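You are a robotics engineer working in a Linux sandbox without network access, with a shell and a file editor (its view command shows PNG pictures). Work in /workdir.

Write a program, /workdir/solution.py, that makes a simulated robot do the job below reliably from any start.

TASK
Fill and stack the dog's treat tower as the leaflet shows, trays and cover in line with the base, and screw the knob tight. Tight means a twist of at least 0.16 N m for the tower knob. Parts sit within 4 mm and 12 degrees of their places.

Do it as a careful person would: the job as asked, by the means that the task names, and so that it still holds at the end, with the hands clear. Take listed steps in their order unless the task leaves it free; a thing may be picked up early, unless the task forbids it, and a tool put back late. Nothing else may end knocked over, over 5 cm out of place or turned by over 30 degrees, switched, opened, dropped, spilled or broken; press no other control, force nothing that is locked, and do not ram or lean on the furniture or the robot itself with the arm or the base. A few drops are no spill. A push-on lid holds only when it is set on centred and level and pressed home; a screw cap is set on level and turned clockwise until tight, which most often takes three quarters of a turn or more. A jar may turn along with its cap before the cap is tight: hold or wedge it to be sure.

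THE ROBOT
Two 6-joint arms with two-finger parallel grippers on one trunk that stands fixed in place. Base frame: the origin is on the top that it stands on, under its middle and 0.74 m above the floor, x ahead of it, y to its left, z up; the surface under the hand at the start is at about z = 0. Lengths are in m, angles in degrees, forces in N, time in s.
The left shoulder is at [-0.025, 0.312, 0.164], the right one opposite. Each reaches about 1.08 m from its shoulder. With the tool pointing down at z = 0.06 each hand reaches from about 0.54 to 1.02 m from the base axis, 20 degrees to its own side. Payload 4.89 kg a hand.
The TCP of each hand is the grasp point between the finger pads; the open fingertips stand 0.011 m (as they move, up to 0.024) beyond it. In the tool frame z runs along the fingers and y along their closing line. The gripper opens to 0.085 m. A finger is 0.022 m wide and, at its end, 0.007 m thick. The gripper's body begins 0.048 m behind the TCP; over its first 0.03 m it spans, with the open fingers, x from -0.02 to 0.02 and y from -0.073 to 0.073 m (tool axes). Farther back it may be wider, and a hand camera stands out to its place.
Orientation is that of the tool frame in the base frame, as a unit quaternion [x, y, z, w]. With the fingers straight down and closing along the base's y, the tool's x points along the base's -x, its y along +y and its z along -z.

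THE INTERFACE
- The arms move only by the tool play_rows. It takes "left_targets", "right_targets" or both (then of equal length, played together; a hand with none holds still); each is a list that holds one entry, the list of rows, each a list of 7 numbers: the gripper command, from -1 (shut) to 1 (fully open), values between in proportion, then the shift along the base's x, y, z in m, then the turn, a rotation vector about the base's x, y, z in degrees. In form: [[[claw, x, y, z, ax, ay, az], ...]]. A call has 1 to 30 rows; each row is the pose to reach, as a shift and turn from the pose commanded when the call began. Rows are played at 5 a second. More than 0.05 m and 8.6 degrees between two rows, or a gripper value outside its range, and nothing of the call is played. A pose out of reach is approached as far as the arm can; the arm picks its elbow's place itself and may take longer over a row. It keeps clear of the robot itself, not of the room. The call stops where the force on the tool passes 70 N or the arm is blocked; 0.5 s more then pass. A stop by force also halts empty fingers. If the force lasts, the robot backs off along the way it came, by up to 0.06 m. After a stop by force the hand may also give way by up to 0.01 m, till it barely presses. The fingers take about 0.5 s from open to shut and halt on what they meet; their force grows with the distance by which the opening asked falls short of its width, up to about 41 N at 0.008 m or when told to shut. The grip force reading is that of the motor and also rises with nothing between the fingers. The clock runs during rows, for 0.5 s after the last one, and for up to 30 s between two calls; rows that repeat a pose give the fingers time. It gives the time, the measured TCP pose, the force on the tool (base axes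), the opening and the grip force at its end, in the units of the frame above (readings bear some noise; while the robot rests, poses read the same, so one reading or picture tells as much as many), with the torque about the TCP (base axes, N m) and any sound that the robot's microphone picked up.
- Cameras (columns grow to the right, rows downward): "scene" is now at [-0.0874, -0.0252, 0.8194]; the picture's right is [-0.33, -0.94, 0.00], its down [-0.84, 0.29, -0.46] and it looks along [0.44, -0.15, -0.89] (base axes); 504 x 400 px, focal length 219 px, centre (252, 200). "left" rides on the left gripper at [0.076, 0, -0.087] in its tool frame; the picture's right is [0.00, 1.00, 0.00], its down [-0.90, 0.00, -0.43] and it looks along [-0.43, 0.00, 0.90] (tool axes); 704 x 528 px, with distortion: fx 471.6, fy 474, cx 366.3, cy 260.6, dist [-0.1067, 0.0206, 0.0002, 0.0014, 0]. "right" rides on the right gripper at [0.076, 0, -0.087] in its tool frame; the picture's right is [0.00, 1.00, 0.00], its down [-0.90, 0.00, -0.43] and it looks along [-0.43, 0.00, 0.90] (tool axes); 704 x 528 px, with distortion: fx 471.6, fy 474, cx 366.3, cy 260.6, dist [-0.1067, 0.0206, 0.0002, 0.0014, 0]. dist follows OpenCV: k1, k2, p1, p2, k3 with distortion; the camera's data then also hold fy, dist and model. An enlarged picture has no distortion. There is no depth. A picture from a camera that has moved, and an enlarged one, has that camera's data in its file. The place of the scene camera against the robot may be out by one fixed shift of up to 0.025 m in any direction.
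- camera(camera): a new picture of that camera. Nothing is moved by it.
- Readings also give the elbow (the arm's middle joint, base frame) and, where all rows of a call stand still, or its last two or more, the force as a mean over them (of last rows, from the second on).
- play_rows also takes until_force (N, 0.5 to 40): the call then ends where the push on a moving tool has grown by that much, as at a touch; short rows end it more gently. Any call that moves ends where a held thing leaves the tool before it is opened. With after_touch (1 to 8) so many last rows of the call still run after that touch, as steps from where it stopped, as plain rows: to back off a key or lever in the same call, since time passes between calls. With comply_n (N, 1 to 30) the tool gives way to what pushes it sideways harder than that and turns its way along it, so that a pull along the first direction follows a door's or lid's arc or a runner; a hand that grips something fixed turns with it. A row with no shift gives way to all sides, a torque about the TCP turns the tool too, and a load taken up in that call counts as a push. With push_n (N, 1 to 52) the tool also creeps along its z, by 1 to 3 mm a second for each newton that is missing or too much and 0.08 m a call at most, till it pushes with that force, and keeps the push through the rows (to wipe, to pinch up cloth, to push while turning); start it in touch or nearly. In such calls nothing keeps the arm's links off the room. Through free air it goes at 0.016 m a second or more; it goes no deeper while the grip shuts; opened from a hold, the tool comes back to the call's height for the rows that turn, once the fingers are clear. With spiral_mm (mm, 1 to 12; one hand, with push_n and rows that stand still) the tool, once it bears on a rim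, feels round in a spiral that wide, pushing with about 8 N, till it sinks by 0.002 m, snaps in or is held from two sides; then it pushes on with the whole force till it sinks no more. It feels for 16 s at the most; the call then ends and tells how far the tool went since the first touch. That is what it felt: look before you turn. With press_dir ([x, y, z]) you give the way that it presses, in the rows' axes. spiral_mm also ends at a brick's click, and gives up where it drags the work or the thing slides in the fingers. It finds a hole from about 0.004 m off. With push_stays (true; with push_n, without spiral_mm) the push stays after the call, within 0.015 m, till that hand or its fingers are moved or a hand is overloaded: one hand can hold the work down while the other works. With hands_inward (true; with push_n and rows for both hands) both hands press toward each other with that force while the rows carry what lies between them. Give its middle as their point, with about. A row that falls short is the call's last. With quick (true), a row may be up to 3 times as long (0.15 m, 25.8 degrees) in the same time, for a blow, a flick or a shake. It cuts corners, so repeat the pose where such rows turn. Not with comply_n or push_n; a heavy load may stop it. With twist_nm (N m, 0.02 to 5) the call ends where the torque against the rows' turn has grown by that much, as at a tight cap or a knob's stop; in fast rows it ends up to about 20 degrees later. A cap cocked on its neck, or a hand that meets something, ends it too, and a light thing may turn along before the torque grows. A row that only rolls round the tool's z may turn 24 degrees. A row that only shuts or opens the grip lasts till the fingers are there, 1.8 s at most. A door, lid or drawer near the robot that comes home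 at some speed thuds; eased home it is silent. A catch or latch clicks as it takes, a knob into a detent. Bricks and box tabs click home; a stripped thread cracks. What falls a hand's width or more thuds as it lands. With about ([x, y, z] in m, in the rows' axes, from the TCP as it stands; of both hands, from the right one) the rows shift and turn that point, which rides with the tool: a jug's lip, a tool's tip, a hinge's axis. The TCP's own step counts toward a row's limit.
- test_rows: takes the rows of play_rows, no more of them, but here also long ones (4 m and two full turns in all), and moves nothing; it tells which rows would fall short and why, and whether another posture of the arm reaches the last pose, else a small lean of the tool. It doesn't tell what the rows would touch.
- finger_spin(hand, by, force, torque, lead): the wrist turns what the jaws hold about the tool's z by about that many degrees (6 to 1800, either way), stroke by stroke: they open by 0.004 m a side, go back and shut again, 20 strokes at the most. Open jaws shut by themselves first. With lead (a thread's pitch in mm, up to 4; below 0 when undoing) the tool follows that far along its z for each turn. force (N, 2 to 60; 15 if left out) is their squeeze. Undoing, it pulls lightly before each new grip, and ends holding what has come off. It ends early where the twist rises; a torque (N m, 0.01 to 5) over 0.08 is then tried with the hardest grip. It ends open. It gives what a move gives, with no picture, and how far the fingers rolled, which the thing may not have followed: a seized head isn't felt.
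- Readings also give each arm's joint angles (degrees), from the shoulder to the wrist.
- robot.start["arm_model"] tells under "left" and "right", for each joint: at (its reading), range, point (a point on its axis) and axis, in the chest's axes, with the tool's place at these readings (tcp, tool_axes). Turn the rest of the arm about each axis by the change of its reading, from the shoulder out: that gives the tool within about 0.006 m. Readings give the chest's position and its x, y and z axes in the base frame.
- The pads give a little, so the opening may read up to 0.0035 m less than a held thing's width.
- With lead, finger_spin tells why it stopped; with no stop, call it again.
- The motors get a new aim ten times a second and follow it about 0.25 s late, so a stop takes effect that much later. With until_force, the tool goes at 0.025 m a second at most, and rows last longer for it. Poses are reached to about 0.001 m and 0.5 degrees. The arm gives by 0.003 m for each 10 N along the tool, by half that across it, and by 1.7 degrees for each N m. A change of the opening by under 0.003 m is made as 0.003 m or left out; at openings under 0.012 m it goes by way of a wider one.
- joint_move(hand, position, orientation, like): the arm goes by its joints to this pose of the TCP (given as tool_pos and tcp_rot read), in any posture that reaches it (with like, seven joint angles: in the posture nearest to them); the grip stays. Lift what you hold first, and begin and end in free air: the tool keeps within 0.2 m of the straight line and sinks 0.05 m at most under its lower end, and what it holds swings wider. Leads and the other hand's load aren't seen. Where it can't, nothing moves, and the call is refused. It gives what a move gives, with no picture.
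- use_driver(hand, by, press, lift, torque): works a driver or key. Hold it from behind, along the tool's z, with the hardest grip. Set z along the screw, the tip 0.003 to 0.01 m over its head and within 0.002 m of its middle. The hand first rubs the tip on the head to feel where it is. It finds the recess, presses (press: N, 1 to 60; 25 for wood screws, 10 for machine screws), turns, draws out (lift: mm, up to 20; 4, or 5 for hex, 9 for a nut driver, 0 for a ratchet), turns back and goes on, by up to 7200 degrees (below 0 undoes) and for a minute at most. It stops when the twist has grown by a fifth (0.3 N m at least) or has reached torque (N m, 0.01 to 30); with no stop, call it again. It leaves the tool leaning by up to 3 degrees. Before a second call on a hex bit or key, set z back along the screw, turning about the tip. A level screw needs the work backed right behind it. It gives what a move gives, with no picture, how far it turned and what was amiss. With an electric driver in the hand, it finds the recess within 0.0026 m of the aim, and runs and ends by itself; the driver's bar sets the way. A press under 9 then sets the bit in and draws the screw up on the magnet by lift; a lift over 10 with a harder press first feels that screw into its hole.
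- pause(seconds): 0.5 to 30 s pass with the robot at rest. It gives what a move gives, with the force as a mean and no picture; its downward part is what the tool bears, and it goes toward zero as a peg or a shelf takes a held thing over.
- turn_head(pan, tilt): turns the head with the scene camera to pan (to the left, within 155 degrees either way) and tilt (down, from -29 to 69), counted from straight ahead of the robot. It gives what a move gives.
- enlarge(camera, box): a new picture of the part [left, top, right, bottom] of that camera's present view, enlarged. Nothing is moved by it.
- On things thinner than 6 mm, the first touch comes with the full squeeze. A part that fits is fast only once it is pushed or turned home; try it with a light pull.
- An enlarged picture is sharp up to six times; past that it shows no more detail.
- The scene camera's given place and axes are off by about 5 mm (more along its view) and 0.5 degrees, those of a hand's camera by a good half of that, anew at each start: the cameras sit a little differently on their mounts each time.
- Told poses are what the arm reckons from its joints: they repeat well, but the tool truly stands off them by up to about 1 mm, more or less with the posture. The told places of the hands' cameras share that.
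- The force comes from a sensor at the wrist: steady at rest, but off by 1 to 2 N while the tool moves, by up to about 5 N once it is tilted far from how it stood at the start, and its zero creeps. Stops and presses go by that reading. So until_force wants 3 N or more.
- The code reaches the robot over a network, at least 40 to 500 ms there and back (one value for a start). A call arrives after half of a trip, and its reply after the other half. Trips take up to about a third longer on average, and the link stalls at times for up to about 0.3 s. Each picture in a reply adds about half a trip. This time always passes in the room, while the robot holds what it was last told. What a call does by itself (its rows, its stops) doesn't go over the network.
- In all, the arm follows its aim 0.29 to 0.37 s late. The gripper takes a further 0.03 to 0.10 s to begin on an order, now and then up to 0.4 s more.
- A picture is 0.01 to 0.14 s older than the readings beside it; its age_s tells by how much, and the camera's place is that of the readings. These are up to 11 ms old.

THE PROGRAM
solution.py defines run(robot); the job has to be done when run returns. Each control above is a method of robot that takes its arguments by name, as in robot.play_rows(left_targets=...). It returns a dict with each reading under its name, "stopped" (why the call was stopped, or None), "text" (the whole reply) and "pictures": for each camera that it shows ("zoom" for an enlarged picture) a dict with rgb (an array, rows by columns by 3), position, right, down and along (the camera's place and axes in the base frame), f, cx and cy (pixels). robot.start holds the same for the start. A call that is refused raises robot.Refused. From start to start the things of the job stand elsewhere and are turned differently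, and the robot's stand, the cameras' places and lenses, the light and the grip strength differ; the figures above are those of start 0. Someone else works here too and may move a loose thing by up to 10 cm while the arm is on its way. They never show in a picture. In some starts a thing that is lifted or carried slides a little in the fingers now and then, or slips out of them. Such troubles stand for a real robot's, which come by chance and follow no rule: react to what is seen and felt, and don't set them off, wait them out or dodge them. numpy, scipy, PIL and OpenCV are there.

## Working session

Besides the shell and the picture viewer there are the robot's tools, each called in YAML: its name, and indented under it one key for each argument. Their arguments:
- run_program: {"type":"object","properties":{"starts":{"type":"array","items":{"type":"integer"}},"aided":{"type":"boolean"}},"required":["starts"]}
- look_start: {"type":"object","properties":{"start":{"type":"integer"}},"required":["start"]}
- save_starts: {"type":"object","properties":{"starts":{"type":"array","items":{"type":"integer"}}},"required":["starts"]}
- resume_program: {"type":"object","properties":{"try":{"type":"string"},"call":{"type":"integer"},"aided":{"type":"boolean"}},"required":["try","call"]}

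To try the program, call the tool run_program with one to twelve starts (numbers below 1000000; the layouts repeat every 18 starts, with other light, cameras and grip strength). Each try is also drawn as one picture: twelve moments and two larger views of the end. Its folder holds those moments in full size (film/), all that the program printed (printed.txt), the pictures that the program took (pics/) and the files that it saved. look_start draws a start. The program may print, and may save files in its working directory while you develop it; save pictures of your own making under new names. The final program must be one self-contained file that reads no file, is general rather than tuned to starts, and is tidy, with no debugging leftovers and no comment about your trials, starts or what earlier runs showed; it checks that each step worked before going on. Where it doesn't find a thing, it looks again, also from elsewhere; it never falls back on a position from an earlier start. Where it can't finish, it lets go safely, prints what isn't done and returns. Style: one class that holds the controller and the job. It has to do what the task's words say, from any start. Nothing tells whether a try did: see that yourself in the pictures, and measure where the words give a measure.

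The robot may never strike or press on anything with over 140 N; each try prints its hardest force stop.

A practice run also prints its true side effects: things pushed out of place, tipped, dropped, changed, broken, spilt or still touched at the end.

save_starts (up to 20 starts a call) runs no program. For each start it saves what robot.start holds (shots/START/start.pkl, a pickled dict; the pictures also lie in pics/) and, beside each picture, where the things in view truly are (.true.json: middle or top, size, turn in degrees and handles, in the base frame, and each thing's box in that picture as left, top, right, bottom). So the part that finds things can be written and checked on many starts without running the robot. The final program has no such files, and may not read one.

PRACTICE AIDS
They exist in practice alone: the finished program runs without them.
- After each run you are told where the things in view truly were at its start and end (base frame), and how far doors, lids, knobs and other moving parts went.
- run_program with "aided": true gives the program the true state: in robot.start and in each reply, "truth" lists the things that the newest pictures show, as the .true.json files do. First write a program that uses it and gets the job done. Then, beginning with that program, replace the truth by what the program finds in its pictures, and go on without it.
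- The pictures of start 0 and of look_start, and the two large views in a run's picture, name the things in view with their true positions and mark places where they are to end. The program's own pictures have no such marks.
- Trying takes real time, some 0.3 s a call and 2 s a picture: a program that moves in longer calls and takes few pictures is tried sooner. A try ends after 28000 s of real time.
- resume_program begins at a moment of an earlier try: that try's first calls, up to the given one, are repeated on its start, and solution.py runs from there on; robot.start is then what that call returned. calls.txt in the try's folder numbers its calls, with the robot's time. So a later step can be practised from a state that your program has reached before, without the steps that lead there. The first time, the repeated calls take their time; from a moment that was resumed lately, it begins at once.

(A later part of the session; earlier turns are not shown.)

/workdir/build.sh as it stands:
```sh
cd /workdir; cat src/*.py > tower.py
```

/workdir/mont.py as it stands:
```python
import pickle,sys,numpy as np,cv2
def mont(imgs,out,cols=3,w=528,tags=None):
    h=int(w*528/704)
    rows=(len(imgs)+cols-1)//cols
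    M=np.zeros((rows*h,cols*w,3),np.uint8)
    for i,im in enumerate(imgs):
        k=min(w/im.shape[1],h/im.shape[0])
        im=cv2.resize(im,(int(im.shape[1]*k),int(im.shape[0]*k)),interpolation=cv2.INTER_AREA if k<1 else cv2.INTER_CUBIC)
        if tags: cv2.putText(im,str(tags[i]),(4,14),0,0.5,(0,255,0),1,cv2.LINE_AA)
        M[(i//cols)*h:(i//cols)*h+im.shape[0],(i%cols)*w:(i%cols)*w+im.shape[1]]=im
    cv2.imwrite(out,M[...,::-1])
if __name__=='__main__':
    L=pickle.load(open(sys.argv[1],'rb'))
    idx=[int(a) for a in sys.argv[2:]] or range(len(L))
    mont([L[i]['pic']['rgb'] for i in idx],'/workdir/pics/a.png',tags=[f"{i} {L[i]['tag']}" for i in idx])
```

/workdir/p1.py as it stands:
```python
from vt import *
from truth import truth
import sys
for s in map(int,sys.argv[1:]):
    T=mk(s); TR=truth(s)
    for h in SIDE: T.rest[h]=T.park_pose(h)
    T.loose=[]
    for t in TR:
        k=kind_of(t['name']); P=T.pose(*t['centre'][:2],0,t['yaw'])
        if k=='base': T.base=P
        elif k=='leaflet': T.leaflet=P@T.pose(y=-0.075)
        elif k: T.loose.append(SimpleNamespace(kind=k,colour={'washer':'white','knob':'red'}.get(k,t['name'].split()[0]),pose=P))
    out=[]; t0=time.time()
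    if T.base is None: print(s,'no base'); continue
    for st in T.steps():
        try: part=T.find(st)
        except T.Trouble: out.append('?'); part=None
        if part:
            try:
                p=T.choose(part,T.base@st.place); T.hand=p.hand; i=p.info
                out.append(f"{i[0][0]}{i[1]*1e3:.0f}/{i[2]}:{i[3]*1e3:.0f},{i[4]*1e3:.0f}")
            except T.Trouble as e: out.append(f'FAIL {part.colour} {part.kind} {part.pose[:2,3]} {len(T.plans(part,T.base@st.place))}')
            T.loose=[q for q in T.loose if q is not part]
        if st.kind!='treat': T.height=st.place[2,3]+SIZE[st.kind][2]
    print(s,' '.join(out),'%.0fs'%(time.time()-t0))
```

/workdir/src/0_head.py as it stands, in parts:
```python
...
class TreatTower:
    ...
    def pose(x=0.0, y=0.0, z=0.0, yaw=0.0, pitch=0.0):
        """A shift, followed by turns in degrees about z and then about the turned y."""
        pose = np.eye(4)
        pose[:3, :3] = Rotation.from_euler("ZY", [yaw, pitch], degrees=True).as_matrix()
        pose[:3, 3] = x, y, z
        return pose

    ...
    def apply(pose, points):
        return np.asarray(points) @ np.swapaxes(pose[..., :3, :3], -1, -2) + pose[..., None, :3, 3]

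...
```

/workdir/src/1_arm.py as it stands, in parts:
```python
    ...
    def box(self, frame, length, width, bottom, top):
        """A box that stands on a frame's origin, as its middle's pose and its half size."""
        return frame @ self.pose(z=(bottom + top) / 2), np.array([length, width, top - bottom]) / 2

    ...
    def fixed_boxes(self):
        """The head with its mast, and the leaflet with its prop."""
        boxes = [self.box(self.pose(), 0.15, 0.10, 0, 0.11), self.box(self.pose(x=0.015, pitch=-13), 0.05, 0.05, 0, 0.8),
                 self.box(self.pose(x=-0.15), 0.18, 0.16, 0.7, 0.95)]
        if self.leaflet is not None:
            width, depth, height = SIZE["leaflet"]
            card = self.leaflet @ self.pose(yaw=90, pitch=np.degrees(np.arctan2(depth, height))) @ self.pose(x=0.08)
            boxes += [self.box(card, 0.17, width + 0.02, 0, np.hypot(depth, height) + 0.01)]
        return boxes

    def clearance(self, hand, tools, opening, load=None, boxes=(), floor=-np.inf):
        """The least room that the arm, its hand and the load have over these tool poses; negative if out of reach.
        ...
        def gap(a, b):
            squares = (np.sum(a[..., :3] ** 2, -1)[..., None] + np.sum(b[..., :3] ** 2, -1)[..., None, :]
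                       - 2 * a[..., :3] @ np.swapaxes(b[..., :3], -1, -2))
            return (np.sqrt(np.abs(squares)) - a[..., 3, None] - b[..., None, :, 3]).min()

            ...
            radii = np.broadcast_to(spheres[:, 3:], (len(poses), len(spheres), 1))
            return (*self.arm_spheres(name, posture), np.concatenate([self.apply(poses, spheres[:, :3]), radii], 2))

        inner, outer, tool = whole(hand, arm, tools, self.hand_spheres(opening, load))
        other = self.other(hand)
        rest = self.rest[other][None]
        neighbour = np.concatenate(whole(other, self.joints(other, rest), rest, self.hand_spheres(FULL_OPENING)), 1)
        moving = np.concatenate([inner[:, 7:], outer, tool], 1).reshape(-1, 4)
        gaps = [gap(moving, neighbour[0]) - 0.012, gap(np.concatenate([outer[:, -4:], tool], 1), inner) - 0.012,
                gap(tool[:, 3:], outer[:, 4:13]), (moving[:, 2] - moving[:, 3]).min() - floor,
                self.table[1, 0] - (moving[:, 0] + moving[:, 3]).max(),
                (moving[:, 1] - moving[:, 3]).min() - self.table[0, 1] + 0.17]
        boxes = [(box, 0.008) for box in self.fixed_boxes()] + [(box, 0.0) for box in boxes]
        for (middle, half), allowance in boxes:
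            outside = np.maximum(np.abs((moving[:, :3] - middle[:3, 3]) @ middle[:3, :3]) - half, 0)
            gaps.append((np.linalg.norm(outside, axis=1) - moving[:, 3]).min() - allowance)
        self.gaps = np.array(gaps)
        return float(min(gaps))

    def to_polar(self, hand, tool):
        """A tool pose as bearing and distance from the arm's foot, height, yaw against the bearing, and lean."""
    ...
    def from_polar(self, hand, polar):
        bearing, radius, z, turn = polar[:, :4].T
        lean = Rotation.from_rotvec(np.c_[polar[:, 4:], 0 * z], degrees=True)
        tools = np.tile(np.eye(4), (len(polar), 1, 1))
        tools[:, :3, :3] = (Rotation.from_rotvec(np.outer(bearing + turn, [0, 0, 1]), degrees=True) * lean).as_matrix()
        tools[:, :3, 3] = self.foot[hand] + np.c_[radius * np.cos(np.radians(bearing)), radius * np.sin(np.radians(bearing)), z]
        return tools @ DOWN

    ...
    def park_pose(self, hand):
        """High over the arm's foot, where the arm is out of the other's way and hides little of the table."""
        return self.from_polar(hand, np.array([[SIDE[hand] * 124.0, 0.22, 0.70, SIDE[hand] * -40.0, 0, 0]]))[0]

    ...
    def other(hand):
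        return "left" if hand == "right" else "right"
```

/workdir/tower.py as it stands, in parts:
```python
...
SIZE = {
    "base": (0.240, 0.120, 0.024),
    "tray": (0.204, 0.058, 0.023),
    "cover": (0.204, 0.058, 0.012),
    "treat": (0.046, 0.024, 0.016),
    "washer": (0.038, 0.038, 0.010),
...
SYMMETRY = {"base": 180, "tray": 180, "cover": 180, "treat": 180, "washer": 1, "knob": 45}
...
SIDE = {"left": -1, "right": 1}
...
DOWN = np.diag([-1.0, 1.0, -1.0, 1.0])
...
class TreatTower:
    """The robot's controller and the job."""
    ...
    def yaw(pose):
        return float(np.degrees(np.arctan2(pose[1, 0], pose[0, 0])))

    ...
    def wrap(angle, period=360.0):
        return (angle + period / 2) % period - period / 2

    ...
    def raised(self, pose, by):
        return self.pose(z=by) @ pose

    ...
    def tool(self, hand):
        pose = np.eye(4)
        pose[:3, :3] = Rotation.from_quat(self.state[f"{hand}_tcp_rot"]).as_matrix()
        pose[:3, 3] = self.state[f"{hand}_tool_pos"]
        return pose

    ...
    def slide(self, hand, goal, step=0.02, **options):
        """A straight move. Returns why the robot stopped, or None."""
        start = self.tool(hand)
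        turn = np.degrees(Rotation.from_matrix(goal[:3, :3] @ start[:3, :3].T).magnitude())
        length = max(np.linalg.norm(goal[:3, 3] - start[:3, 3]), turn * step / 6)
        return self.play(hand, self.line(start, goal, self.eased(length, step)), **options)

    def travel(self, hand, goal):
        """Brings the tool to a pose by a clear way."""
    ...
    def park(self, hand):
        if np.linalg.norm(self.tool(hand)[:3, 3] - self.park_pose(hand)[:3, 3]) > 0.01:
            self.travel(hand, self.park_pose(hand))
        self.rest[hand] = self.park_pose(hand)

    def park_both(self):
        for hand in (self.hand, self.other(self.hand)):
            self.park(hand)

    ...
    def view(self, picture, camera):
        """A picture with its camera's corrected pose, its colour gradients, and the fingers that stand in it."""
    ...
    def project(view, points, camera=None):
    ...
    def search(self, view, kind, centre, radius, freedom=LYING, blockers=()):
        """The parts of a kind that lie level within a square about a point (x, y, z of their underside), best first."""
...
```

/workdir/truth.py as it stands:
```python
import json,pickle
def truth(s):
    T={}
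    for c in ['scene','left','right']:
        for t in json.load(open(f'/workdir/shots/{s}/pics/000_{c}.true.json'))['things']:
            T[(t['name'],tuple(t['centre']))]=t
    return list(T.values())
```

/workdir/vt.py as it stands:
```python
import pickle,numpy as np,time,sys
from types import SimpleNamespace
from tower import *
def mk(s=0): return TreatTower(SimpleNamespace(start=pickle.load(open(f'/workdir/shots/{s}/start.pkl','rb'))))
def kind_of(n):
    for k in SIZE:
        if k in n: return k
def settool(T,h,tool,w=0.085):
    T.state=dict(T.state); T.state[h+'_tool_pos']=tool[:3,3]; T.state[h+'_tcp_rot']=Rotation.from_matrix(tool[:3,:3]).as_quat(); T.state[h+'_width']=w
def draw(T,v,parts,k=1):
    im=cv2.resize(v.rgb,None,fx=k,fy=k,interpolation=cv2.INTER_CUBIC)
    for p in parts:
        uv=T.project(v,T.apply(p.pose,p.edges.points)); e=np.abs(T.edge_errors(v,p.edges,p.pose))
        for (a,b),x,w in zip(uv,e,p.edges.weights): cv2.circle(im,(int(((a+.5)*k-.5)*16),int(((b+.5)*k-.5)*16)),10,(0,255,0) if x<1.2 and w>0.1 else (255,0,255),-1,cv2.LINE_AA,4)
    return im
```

```bash
cd /workdir && python3 - <<'E'
import pickle
L=pickle.load(open('/workdir/runs/007_start11/log.pkl','rb'))
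print([(i,e['tag'],e['hand']) for i,e in enumerate(L)])
from mont import mont
from vt import *
T=mk(11)
ims=[]
def wire(im,v,box,col):
    m,h=box
    C=np.array([(i,j,k) for i in(-1,1) for j in(-1,1) for k in(-1,1)])
    for a in range(8):
        for b in range(a):
            if np.abs(C[a]-C[b]).sum()==2:
                p=T.apply(m,np.linspace(C[a]*h,C[b]*h,30)); ok=(p-v.pose[:3,3])@v.pose[:3,2]>0.03
                cv2.polylines(im,[T.project(v,p[ok]).astype(np.int32)],False,col,1,cv2.LINE_AA)
for e in L:
    if 'mast' in e['tag']:
        T.state=e['state']; v=T.view(e['pic'],e['hand']); im=(255*(v.rgb/255)**0.6).astype(np.uint8)
        for b in T.fixed_boxes()[:2]: wire(im,v,b,(0,255,0))
        ims.append(im); print(v.pose[:3,3])
for s in (5,9):
    e=pickle.load(open(f'/workdir/runs/008_start{s}/log.pkl','rb'))[3]; v=T.view(e['pic'],'scene'); im=(255*(v.rgb/255)**0.6).astype(np.uint8)
    for b in T.fixed_boxes()[:1]: wire(im,v,b,(0,255,0))
    ims.append(im)
mont(ims,'pics/a.png',2,800)
E
```

```text
[(0, 'cal', 'right'), (1, 'cal', 'right'), (2, 'cal', 'right'), (3, 'cal', 'right'), (4, 'cal', 'right'), (5, 'cal', 'right'), (6, 'cal', 'right'), (7, 'cal', 'right'), (8, 'cal', 'right'), (9, 'cal', 'right'), (10, 'cal', 'right'), (11, 'post', 'right'), (12, 'postz', 'right'), (13, 'hand', 'right'), (14, 'hand', 'right'), (15, 'hand', 'right'), (16, 'mast', 'right'), (17, 'leaflet', 'right'), (18, 'room', 'scene'), (19, 'room', 'scene'), (20, 'room', 'scene'), (21, 'room', 'scene'), (22, 'room', 'scene'), (23, 'room', 'scene')]
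[ 0.2985 -0.172   0.3547]
```

View /workdir/pics/a.png

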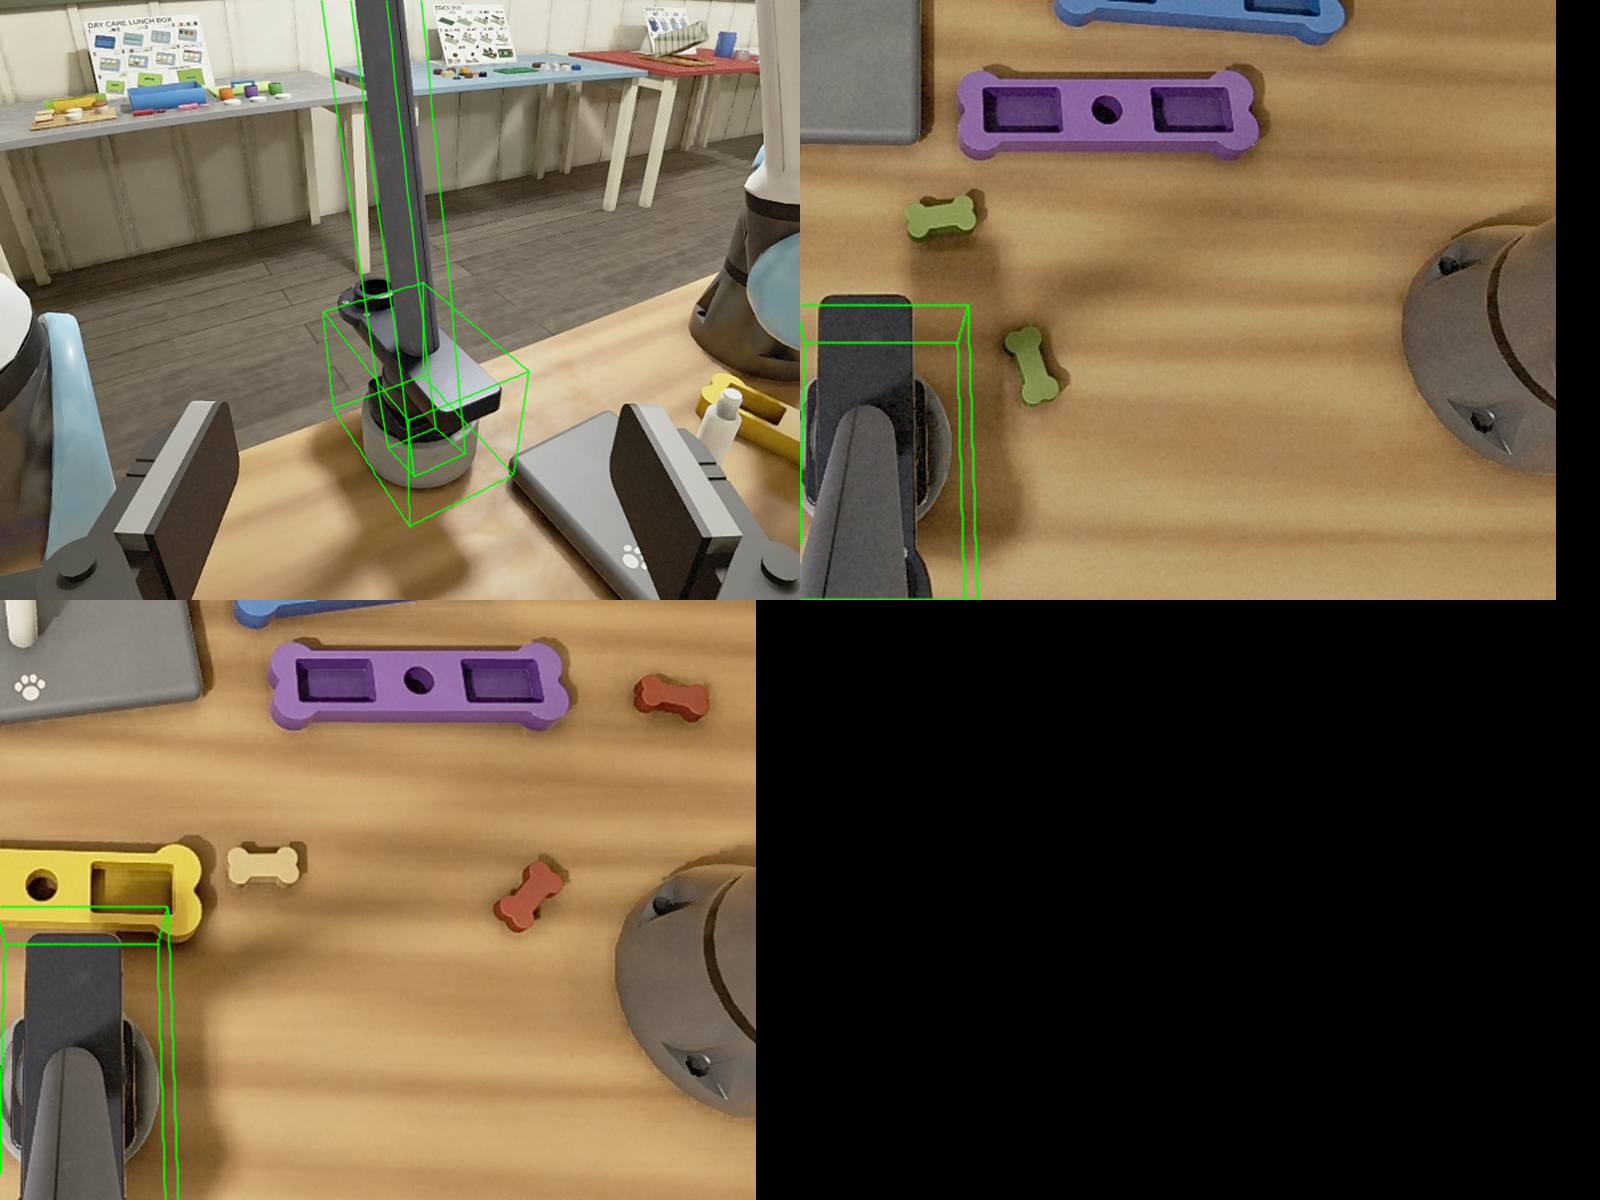

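```bash
cd /workdir && python3 - <<'E'
s=open('src/1_arm.py').read()
s=s.replace('''        boxes = [self.box(self.pose(), 0.15, 0.10, 0, 0.11), self.box(self.pose(x=0.015, pitch=-13), 0.05, 0.05, 0, 0.8),
                 self.box(self.pose(x=-0.15), 0.18, 0.16, 0.7, 0.95)]
''','''        boxes = [self.box(self.pose(), 0.092, 0.092, 0, 0.06), self.box(self.pose(x=-0.012), 0.17, 0.058, 0.06, 0.11),
                 self.box(self.pose(x=0.015, pitch=-13), 0.04, 0.04, 0, 0.8), self.box(self.pose(x=-0.15), 0.18, 0.16, 0.7, 0.95)]
''')
open('src/1_arm.py','w').write(s)
E
sh build.sh
cat > solution.py <<'E'
import sys,os,time,pickle; sys.path.insert(0,'/workdir')
from tower import *
def run(robot):
    T=TreatTower(robot); tests=[]
    robot.turn_head(pan=0,tilt=62)
    for h in SIDE: T.slide(h,T.raised(T.tool(h),0.45-T.tool(h)[2,3]),0.04); T.rest[h]=T.tool(h)
    T.park_both()
    rng=np.random.default_rng(1)
    for h in ('right','left'):
        T.opening[h]=0.045
        T.travel(h,T.from_polar(h,np.array([[SIDE[h]*40,0.42,0.3,0,0,0]]))[0])
        start=T.tool(h); a=T.to_polar(h,start); n=0
        while n<450:
            zone=n%3
            c=[np.zeros(2),T.foot[h][:2],T.foot[T.other(h)][:2]][zone]; r=[0.2,0.32,0.25][zone]
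            xy=c+rng.uniform(-r,r,2)
            if xy[0]<-0.02 or abs(xy[1])>0.55: continue
            g=T.pose(*xy,0.005,rng.uniform(0,360),rng.uniform(-32,32))@T.pose(z=0.022+rng.choice([0,0,0.05]))@DOWN
            p=T.to_polar(h,g); d=p-a
            ps=np.linspace(p,a,200)
            over=p.copy(); over[2]=0.3; out=a.copy(); out[3]=p[3]; mid=over.copy(); mid[1]=max(p[1],0.36) if zone==1 else p[1]
            if zone: 
                low=mid.copy(); low[2]=p[2]
                if zone==2: low[1]-=0.12; mid[1]-=0.12
                way=[a,mid,low,p]
            else:
                low=p.copy(); low[0]-=SIDE[h]*20; mid=low.copy(); mid[2]=0.3; way=[a,mid,low,p]
            c=T.clearance(h,g[None],0.045)
            if not -0.025<c<0.025: continue
            tools=T.from_polar(h,np.concatenate([np.linspace(u,v,k+1)[1:] for u,v,k in zip(way,way[1:],(10,4,16))]))
            if T.clearance(h,tools[:14],0.045)<0.02: continue
            rv=Rotation.from_matrix(tools[:,:3,:3]@start[:3,:3].T).as_rotvec(degrees=True)
            for i in range(1,len(rv)):
                alt=rv[i]*(1-360/np.linalg.norm(rv[i]))
                if np.linalg.norm(alt-rv[i-1])<np.linalg.norm(rv[i]-rv[i-1]): rv[i]=alt
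            rows=np.c_[np.full(30,0.06),tools[:,:3,3]-start[:3,3],rv]
            n+=1
            try: r=robot.test_rows(**{h+'_targets':[rows.tolist()]})
            except robot.Refused as e: continue
            tests.append(dict(hand=h,tools=tools,p=p,text=r['text'],zone=zone))
        T.park(h)
    pickle.dump(tests,open('tests.pkl','wb'))
E
```

```text
(no output)
```

run_program:
  starts: [5]
  aided: true

```text
start 5: the program ran to its end; ended at 174 s after 911 calls; force stops 0; side effects: none; picture: runs/011_start5/film.png
truly, at the start (base frame, m): tower base middle [0.258, 0.083, 0.077], turned -91.0 degrees; blue swing tray middle [0.309, -0.239, 0.012], turned -95.0 degrees; beige bone treat middle [0.577, -0.191, 0.008], turned 97.0 degrees; beige bone treat middle [0.456, -0.2, 0.008], turned 44.0 degrees; yellow swing tray middle [0.029, 0.23, 0.012], turned -22.0 degrees; red bone treat middle [0.529, -0.298, 0.008], turned -84.0 degrees; red bone treat middle [0.435, -0.273, 0.008], turned 4.0 degrees; purple swing tray middle [0.216, -0.164, 0.012], turned -90.0 degrees; green bone treat middle [0.049, -0.103, 0.008], turned -164.0 degrees; green bone treat middle [0.144, -0.049, 0.008], turned 99.0 degrees; teal swing tray middle [0.3, 0.424, 0.012], turned -99.0 degrees; brown bone treat middle [0.425, -0.338, 0.008], turned 51.0 degrees; brown bone treat middle [0.418, 0.127, 0.008], turned -58.0 degrees; orange tower cover middle [0.507, 0.437, 0.006], turned 148.0 degrees; thick washer middle [0.327, 0.267, 0.005], turned 69.0 degrees; tower knob middle [0.139, 0.085, 0.014], turned -101.0 degrees
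truly, at the end (base frame, m): tower base middle [0.258, 0.083, 0.077], turned -91.0 degrees; blue swing tray middle [0.309, -0.239, 0.012], turned -95.0 degrees; beige bone treat middle [0.577, -0.191, 0.008], turned 97.0 degrees; beige bone treat middle [0.456, -0.2, 0.008], turned 44.0 degrees; yellow swing tray middle [0.029, 0.23, 0.012], turned -22.0 degrees; red bone treat middle [0.529, -0.298, 0.008], turned -84.0 degrees; red bone treat middle [0.435, -0.273, 0.008], turned 4.0 degrees; purple swing tray middle [0.216, -0.164, 0.012], turned -90.0 degrees; green bone treat middle [0.049, -0.103, 0.008], turned -164.0 degrees; green bone treat middle [0.144, -0.049, 0.008], turned 99.0 degrees; teal swing tray middle [0.3, 0.424, 0.012], turned -99.0 degrees; brown bone treat middle [0.425, -0.338, 0.008], turned 51.0 degrees; brown bone treat middle [0.418, 0.127, 0.008], turned -58.0 degrees; orange tower cover middle [0.507, 0.437, 0.006], turned 148.0 degrees; thick washer middle [0.327, 0.267, 0.005], turned 69.0 degrees; tower knob middle [0.139, 0.085, 0.014], turned -101.0 degrees
```

```bash
cd /workdir && cat > t4.py <<'E'
from vt import *
import re,collections
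np.set_printoptions(precision=0,suppress=True,linewidth=170)
L=pickle.load(open('runs/011_start5/tests.pkl','rb')); T=mk(5)
for h in SIDE: T.rest[h]=T.park_pose(h)
names=['neigh','inner','outer','floor','far','right','drum','plate','pole','head']
R=[]
for e in L:
    m=re.search(r'\(row (\d+): ([^;]*);',e['text']); first=int(m.group(1)) if m else 99; h=e['hand']
    for i,t in enumerate(e['tools']):
        if i+1>first: break
        if i<13 and i+1!=first: continue
        c=T.clearance(h,t[None],0.045)
        if c>-1: R.append((h,T.gaps.copy(),i+1==first,m.group(2)[:34] if i+1==first else '',t))
print(collections.Counter(r[3] for r in R))
bins=np.array([-30,-20,-15,-10,-5,0,5,10,15,20,30,999])
print(bins)
for k,n in enumerate(names):
    S=[r for r in R if r[1].argmin()==k]
    if not S: continue
    print('%-6s ok '%n,np.histogram([r[1][k]*1e3 for r in S if not r[2]],bins)[0]); print('       bad',np.histogram([r[1][k]*1e3 for r in S if r[2]],bins)[0])
for r in sorted([r for r in R if r[2]],key=lambda r:-r[1].min())[:14]: print(r[0],names[r[1].argmin()],'%.0f'%(r[1].min()*1e3),r[3][-14:],r[4][:3,3]*1e3,r[4][:3,2]*100,r[4][:3,0]*100)
E
python3 t4.py
```

```text
Counter({'': 14483, "the arm would meet the robot's bod": 199, 'the arm would meet the other arm': 41})
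[-30 -20 -15 -10  -5   0   5  10  15  20  30 999]
neigh  ok  [  0   0   5  11  36  74 122 139 182 418 959]
       bad [ 0  2  3 12 24 21 14 21 22  2  0]
inner  ok  [   0    2    0    7   25   61  123  198  242  738 2966]
       bad [ 1  4  4 12 18 23  8  0  0  0  0]
outer  ok  [   0    0    0    0    0    0    0    0    0    0 1640]
       bad [0 0 0 0 0 0 0 0 0 0 0]
drum   ok  [ 2  8 18 18 28 21 12 27 25 39 37]
       bad [2 2 2 0 0 0 0 0 0 0 0]
plate  ok  [  28   50   85  124  106  144  133  158  197  419 1895]
       bad [1 2 2 0 0 0 0 0 0 0 0]
pole   ok  [   3    8   27   44   60   74  114  170  224  546 1691]
       bad [9 4 3 4 3 6 4 5 0 0 0]
left neigh 21 he robot's bod [ 128. -283.   25.] [-36.   7. -93.] [-91.  17.  37.]
left neigh 21 he robot's bod [ 173. -327.   25.] [ 10. -41. -91.] [-20.  88. -42.]
right neigh 20 he robot's bod [153. 321.  69.] [  2.  45. -89.] [ 3. 89. 45.]
left neigh 19 he robot's bod [ 141. -283.   26.] [-30.  13. -95.] [-87.  37.  33.]
left neigh 19 he robot's bod [ 142. -319.   72.] [-36. -11. -93.] [ 89.  27. -38.]
left neigh 19 he robot's bod [ 123. -294.   26.] [-31.  -6. -95.] [-93. -18.  32.]
left neigh 19 he robot's bod [ 125. -302.   68.] [-46. -13. -88.] [ 85.  24. -47.]
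left neigh 19 he robot's bod [ 190. -332.   26.] [  7. -21. -98.] [-32.  92. -22.]
left neigh 17 he robot's bod [ 152. -305.   26.] [ 13. -23. -96.] [-47.  84. -26.]
left neigh 17 he robot's bod [ 196. -374.   25.] [ -4. -37. -93.] [ 11.  92. -37.]
left neigh 17 he robot's bod [ 190. -311.   26.] [ 31. -18. -93.] [-81.  47. -36.]
right neigh 17 he robot's bod [185. 365.  27.] [-19.  -7. -98.] [ 91.  36. -20.]
right neigh 17 he robot's bod [ 98. 290.  27.] [-16.   9. -98.] [ 85. -49. -18.]
left neigh 17 he robot's bod [ 131. -328.   70.] [-31. -31. -90.] [ 63.  64. -44.]
```

```bash
cd /workdir && python3 - <<'E'
s=open('src/1_arm.py').read()
s=s.replace('''        boxes = [self.box(self.pose(), 0.092, 0.092, 0, 0.06), self.box(self.pose(x=-0.012), 0.17, 0.058, 0.06, 0.11),
                 self.box(self.pose(x=0.015, pitch=-13), 0.04, 0.04, 0, 0.8), self.box(self.pose(x=-0.15), 0.18, 0.16, 0.7, 0.95)]
''','''        boxes = [self.box(self.pose(), 0.092, 0.092, 0, 0.06), self.box(self.pose(x=-0.012), 0.17, 0.058, 0.06, 0.11),
                 self.box(self.pose(x=0.015, pitch=-13), 0.058, 0.058, 0, 0.8), self.box(self.pose(x=-0.15), 0.2, 0.18, 0.69, 0.96)]
''')
s=s.replace("gap(moving, neighbour[0]) - 0.012, gap(np.concatenate([outer[:, -4:], tool], 1), inner) - 0.012","gap(moving, neighbour[0]) - 0.024, gap(np.concatenate([outer[:, -4:], tool], 1), inner) - 0.014")
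s=s.replace('''        boxes = [(box, 0.008) for box in self.fixed_boxes()] + [(box, 0.0) for box in boxes]
        for (middle, half), allowance in boxes:
''','''        for middle, half in (*self.fixed_boxes(), *boxes):
''')
s=s.replace(".min() - allowance)",".min())")
s=s.replace("[self.box(card, 0.17, width + 0.02, 0, np.hypot(depth, height) + 0.01)]","[self.box(card, 0.18, width + 0.03, 0, np.hypot(depth, height) + 0.02)]")
open('src/1_arm.py','w').write(s)
E
sh build.sh; python3 t4.py | head -14; python3 p1.py 0 5 9 11 2 4 8 13 16 17
```

```text
Counter({'': 14483, "the arm would meet the robot's bod": 199, 'the arm would meet the other arm': 41})
[-30 -20 -15 -10  -5   0   5  10  15  20  30 999]
neigh  ok  [  9  24  60  93 138 186 206 259 239 400 856]
       bad [10 19 23 19 15 29 13  0  0  0  0]
inner  ok  [   2    0    2    8   36   89  158  213  278  739 3008]
       bad [ 2  4  8 14 23 14  5  0  0  0  0]
outer  ok  [   0    0    0    0    0    0    0    0    0    0 1696]
       bad [0 0 0 0 0 0 0 0 0 0 0]
drum   ok  [ 0  1  1 13 11 21 25 18  8 45 45]
       bad [0 2 0 3 1 0 0 0 0 0 0]
plate  ok  [   0    9   29   74   99   89  116  147  131  358 1862]
       bad [0 0 0 1 1 0 0 0 0 0 0]
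pole   ok  [   6   15   35   65   67   93  133  192  247  463 1366]
       bad [10  6  3  2  1  6  4  1  0  0  0]
0 l-58/-16:20,16 l0/24:20,16 l0/-16:20,16 l-58/-16:20,16 l0/0:20,16 r0/0:20,16 ? r0/0:20,16 r0/0:20,16 l-58/0:20,16 l0/0:20,16 l0/0:20,16 l-58/0:20,16 l0/0:20,11 l0/0:20,16 5s
5 r-58/-16:20,16 r0/-16:20,16 r0/-16:20,16 r-58/-16:20,16 r0/0:20,16 r0/0:6,16 r-58/-8:20,16 r0/-16:8,16 r0/-8:19,16 r-58/0:20,16 r0/0:20,16 r0/0:20,16 l-58/0:20,16 l0/0:20,11 l0/0:20,16 6s
9 r-58/-16:20,16 r0/-16:11,16 r0/-16:20,16 r-58/-16:20,16 l0/0:20,16 ? l-58/-8:20,16 r0/0:20,16 r0/0:18,16 r-58/0:20,16 r0/0:13,16 r0/0:20,16 l-58/0:20,16 l0/-32:17,11 l0/0:20,16 6s
11 r-58/-16:20,16 r0/-16:20,16 l0/-16:19,16 r-58/-16:20,16 r0/0:20,16 r0/0:20,16 r-58/-8:20,16 l0/-24:18,16 l0/-8:10,16 l-58/0:20,16 r0/0:20,16 r0/0:20,16 l-58/0:20,16 l0/0:20,11 l0/0:20,16 7s
2 r-58/-16:20,16 r0/-16:20,16 r0/-16:20,16 l58/16:20,15 r0/-8:15,16 r0/0:20,16 r58/16:20,16 r0/-16:20,16 r0/0:20,16 r-58/0:20,16 r0/0:20,16 r0/0:20,16 r-58/0:20,16 r0/0:20,11 r0/0:20,16 6s
4 r-58/-16:20,16 r0/-16:20,16 r0/-16:7,16 r58/16:19,15 r0/0:20,16 r0/0:18,16 r-58/-8:20,16 r0/0:20,16 r0/0:19,16 r-58/0:20,16 r0/0:20,16 r0/0:20,16 l-58/0:20,16 l0/0:20,11 l0/0:20,16 6s
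8 r-58/-16:20,16 r0/-16:5,16 r0/-16:10,16 r-58/-16:20,16 r0/0:20,16 r0/0:12,16 ? r0/0:20,16 r0/0:20,16 r-58/0:20,16 r0/0:20,16 ? r-58/0:20,16 r0/8:19,11 r0/0:20,16 5s
13 r-58/-16:20,16 r0/-16:20,16 r0/-16:20,16 l-58/-16:20,16 l0/0:20,16 r0/0:20,16 r58/0:20,16 r0/0:17,16 r0/0:20,16 l-58/0:20,16 r0/0:20,16 r0/0:20,16 r-58/0:20,16 r0/0:20,11 l0/0:20,16 6s
16 r-58/-32:20,16 r0/-16:20,16 r0/-16:20,16 r-58/-16:20,16 r0/0:20,16 r0/0:20,16 r-58/-8:18,16 r0/0:20,16 r0/0:8,16 l-58/0:20,16 r0/0:20,16 r0/0:20,16 r-58/0:20,16 r0/0:20,11 r0/0:20,16 6s
17 r-58/-16:10,16 r0/24:10,16 r0/-16:14,16 r-58/-16:20,16 r0/0:20,16 r0/-16:20,16 r58/0:20,16 r0/0:20,16 r0/0:20,16 l-58/0:20,16 l0/0:20,16 l0/0:18,16 l-58/0:20,16 l0/0:20,11 l0/0:20,16 6s
```

```bash
cd /workdir && cat > harness.py <<'E'
import sys,os,time,pickle,traceback; sys.path.insert(0,'/workdir')
from tower import *
np.set_printoptions(precision=1,suppress=True,linewidth=200)
class Spy:
    def __init__(s,r): s._r=r; s.start=r.start; s.Refused=r.Refused; s.n=0; s.t=0; s.truth=None; s.shots=[]
    def __getattr__(s,name):
        f=getattr(s._r,name)
        def g(**k):
            r=f(**k); s.n+=1; s.t=r.get('time_s',s.t)
            if r.get('truth') and r.get('pictures'): s.truth=r['truth']
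            return r
        return g
class Dev(TreatTower):
    def note(self,*w,part=None):
        w=['%.2f'%x if isinstance(x,float) else str(tuple(round(float(y),3) if not isinstance(y,str) else y for y in x)) if isinstance(x,tuple) else str(x) for x in w]
        if part and self.robot.truth:
            k,P=part; c=self.apply(P,[(0,0,SIZE[k][2]/2 if k!='base' else 0.0765)])[0]
            ts=[t for t in self.robot.truth if k in t['name']]
            if ts:
                t=min(ts,key=lambda t:np.linalg.norm(c-t['centre']))
                w.append('| err %s %.1f'%((c-t['centre'])*1e3,self.wrap(self.yaw(P)-t['yaw'],SYMMETRY[k])))
        with open('log.txt','a') as f: f.write('%d %.0fs '%(self.robot.n,self.robot.t)+' '.join(w)+'\n')
    def look(self,camera):
        v=super().look(camera)
        self.robot.shots.append(dict(n=self.robot.n,camera=camera,pose=v.pose,told=v.told,fingers=v.fingers,matrix=v.matrix,dist=v.dist,base=self.base,height=self.height,
            held=None if self.held is None else dict(vars(self.held)),tool=self.tool(camera) if camera in SIDE else None,truth=self.robot.truth))
        return v
    def dump(self):
        keep={k:v for k,v in vars(self).items() if k not in('robot','state','outlines')}
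        pickle.dump(dict(shots=self.robot.shots,me=keep,saves=getattr(self,'saves',None)),open('dev.pkl','wb'))
def run(robot):
    T=Dev(Spy(robot))
    try: T.run()
    except Exception: 
        T.note(traceback.format_exc()); print(traceback.format_exc()[-300:])
    T.dump()
E
cp harness.py solution.py
```

```text
(no output)
```

run_program:
  starts: [7]
  aided: true

```text
start 7: the program ran to its end; ended at 195 s after 96 calls; force stops 0; side effects: none; picture: runs/012_start7/film.png
truly, at the start (base frame, m): tower base middle [0.333, 0.122, 0.077], turned -92.0 degrees; blue swing tray middle [0.371, -0.152, 0.012], turned -82.0 degrees; beige bone treat middle [0.222, 0.065, 0.008], turned -90.0 degrees; beige bone treat middle [0.161, -0.039, 0.008], turned -121.0 degrees; yellow swing tray middle [0.183, 0.301, 0.012], turned 68.0 degrees; red bone treat middle [0.286, -0.222, 0.008], turned -121.0 degrees; red bone treat middle [0.572, -0.09, 0.008], turned 85.0 degrees; purple swing tray middle [0.486, -0.308, 0.012], turned -3.0 degrees; green bone treat middle [0.459, -0.166, 0.008], turned 21.0 degrees; green bone treat middle [0.468, -0.225, 0.008], turned -140.0 degrees; teal swing tray middle [0.339, 0.38, 0.012], turned -85.0 degrees; brown bone treat middle [0.266, -0.108, 0.008], turned 24.0 degrees; brown bone treat middle [0.492, 0.056, 0.008], turned -36.0 degrees; orange tower cover middle [0.566, 0.47, 0.006], turned -172.0 degrees; thick washer middle [0.465, 0.242, 0.005], turned -180.0 degrees; tower knob middle [0.522, 0.135, 0.014], turned -68.0 degrees
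truly, at the end (base frame, m): tower base middle [0.333, 0.122, 0.077], turned -92.0 degrees; blue swing tray middle [0.333, 0.122, 0.036], turned -92.0 degrees; beige bone treat middle [0.222, 0.065, 0.008], turned -90.0 degrees; beige bone treat middle [0.161, -0.039, 0.008], turned -121.0 degrees; yellow swing tray middle [0.183, 0.301, 0.012], turned 68.0 degrees; red bone treat middle [0.286, -0.222, 0.008], turned -121.0 degrees; purple swing tray middle [0.486, -0.308, 0.012], turned -3.0 degrees; green bone treat middle [0.459, -0.166, 0.008], turned 21.0 degrees; green bone treat middle [0.468, -0.225, 0.008], turned -140.0 degrees; teal swing tray middle [0.339, 0.38, 0.012], turned -85.0 degrees; brown bone treat middle [0.266, -0.108, 0.008], turned 24.0 degrees; brown bone treat middle [0.492, 0.056, 0.008], turned -36.0 degrees; orange tower cover middle [0.566, 0.47, 0.006], turned -172.0 degrees; thick washer middle [0.465, 0.242, 0.005], turned -180.0 degrees; tower knob middle [0.522, 0.135, 0.014], turned -68.0 degrees; leaflet middle [0.678, 0.167, 0.133], turned -92.0 degrees
step)
    ~~~~~~~^^^^^^
  File "/workdir/tower.py", line 969, in do
    self.inspect(step)
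    ~~~~~~~~~~~~^^^^^^
  File "/workdir/tower.py", line 951, in inspect
    raise self.Trouble(f"the {step.colour} {step.kind} is not in its place")
tower.TreatTower.Trouble: the blue tray is not in its place
```

```bash
cd /workdir && cut -c1-220 runs/012_start7/log.txt | head -30; ls runs/012_start7/pics/*.png | tail -9; cat > pm.py <<'E'
import sys,glob,cv2
from mont import mont
d=glob.glob(f'/workdir/runs/{sys.argv[1]}*')[0]
F=sorted(glob.glob(d+'/pics/*.png'))
a=sys.argv[2:]
if a[0].startswith('-'): F=F[int(a[0]):]
elif ':' in a[0]: lo,hi=map(int,a[0].split(':')); F=[f for f in F if lo<=int(f.split('/')[-1].split('_')[0])<=hi and 'zoom' not in f]
else: F=[f for f in F if int(f.split('/')[-1].split('_')[0]) in map(int,a)]
n=len(F); cols=2 if n<=4 else 3 if n<=9 else 4
mont([cv2.imread(f)[...,::-1].copy() for f in F],'/workdir/pics/a.png',cols,1500//cols,[f.split('/')[-1] for f in F])
E
python3 pm.py 012 -8
```

```text
39 70s calib left 8 [ 0.6 -2.1 -1.7] [-0.1 -0.1 -0.1] 0.50
58 113s calib right 8 [-1.9 -0.1 -1.3] [-0.1 -0.2 -0.3] 0.43
58 113s scene [-11.1 -10.2  -9.7]
77 124s plan blue tray ('right', -0.058, -16.0, 0.02, 0.016)
79 162s seen [-1.1 -0.3  0.1] 0.04 | err [ 0.9 -0.1 -0.4] 0.2
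81 164s seen [ 0.1 -0.1  0.1] -0.01 | err [ 1.  -0.1 -0.3] 0.2
82 168s lower None [ 0.1 -0.7  0.2] [0.1, 0.0, 0.3]
83 168s seen [-0.2 -0.1  0. ] -0.13 | err [ 1.2 -0.2 -0.3] 0.1
84 169s grip 45.20 37.60
86 171s hold 0.88 [-1.9 -0.4 -0.6] [-0.  -0.2 -0.1] | err [ 0.6 -0.5 -0.3] 0.1
88 176s base [ 0.1  0.4 -0.2] -0.18 | err [ 1.   0.1 -0.7] 0.3
90 178s hold 0.87 [ 0.5 -0.4 -0. ] [ 0.2 -0.2 -0.1] | err [ 0.5  0.  -0. ] 0.1
93 190s lower None [ 0.1 -0.   1.7] [1.2, 2.3, 2.3]
96 195s Traceback (most recent call last):
  File "solution.py", line 33, in run
    try: T.run()
         ~~~~~^^
  File "/workdir/tower.py", line 991, in run
    self.do(step)
    ~~~~~~~^^^^^^
  File "/workdir/tower.py", line 969, in do
    self.inspect(step)
    ~~~~~~~~~~~~^^^^^^
  File "/workdir/tower.py", line 951, in inspect
    raise self.Trouble(f"the {step.colour} {step.kind} is not in its place")
tower.TreatTower.Trouble: the blue tray is not in its place

runs/012_start7/pics/089_zoom.png
runs/012_start7/pics/090_zoom.png
runs/012_start7/pics/093_right.png
runs/012_start7/pics/095_right.png
runs/012_start7/pics/097_right.png
runs/012_start7/pics/101_right.png
runs/012_start7/pics/103_right.png
runs/012_start7/pics/105_right.png
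runs/012_start7/pics/112_right.png
```

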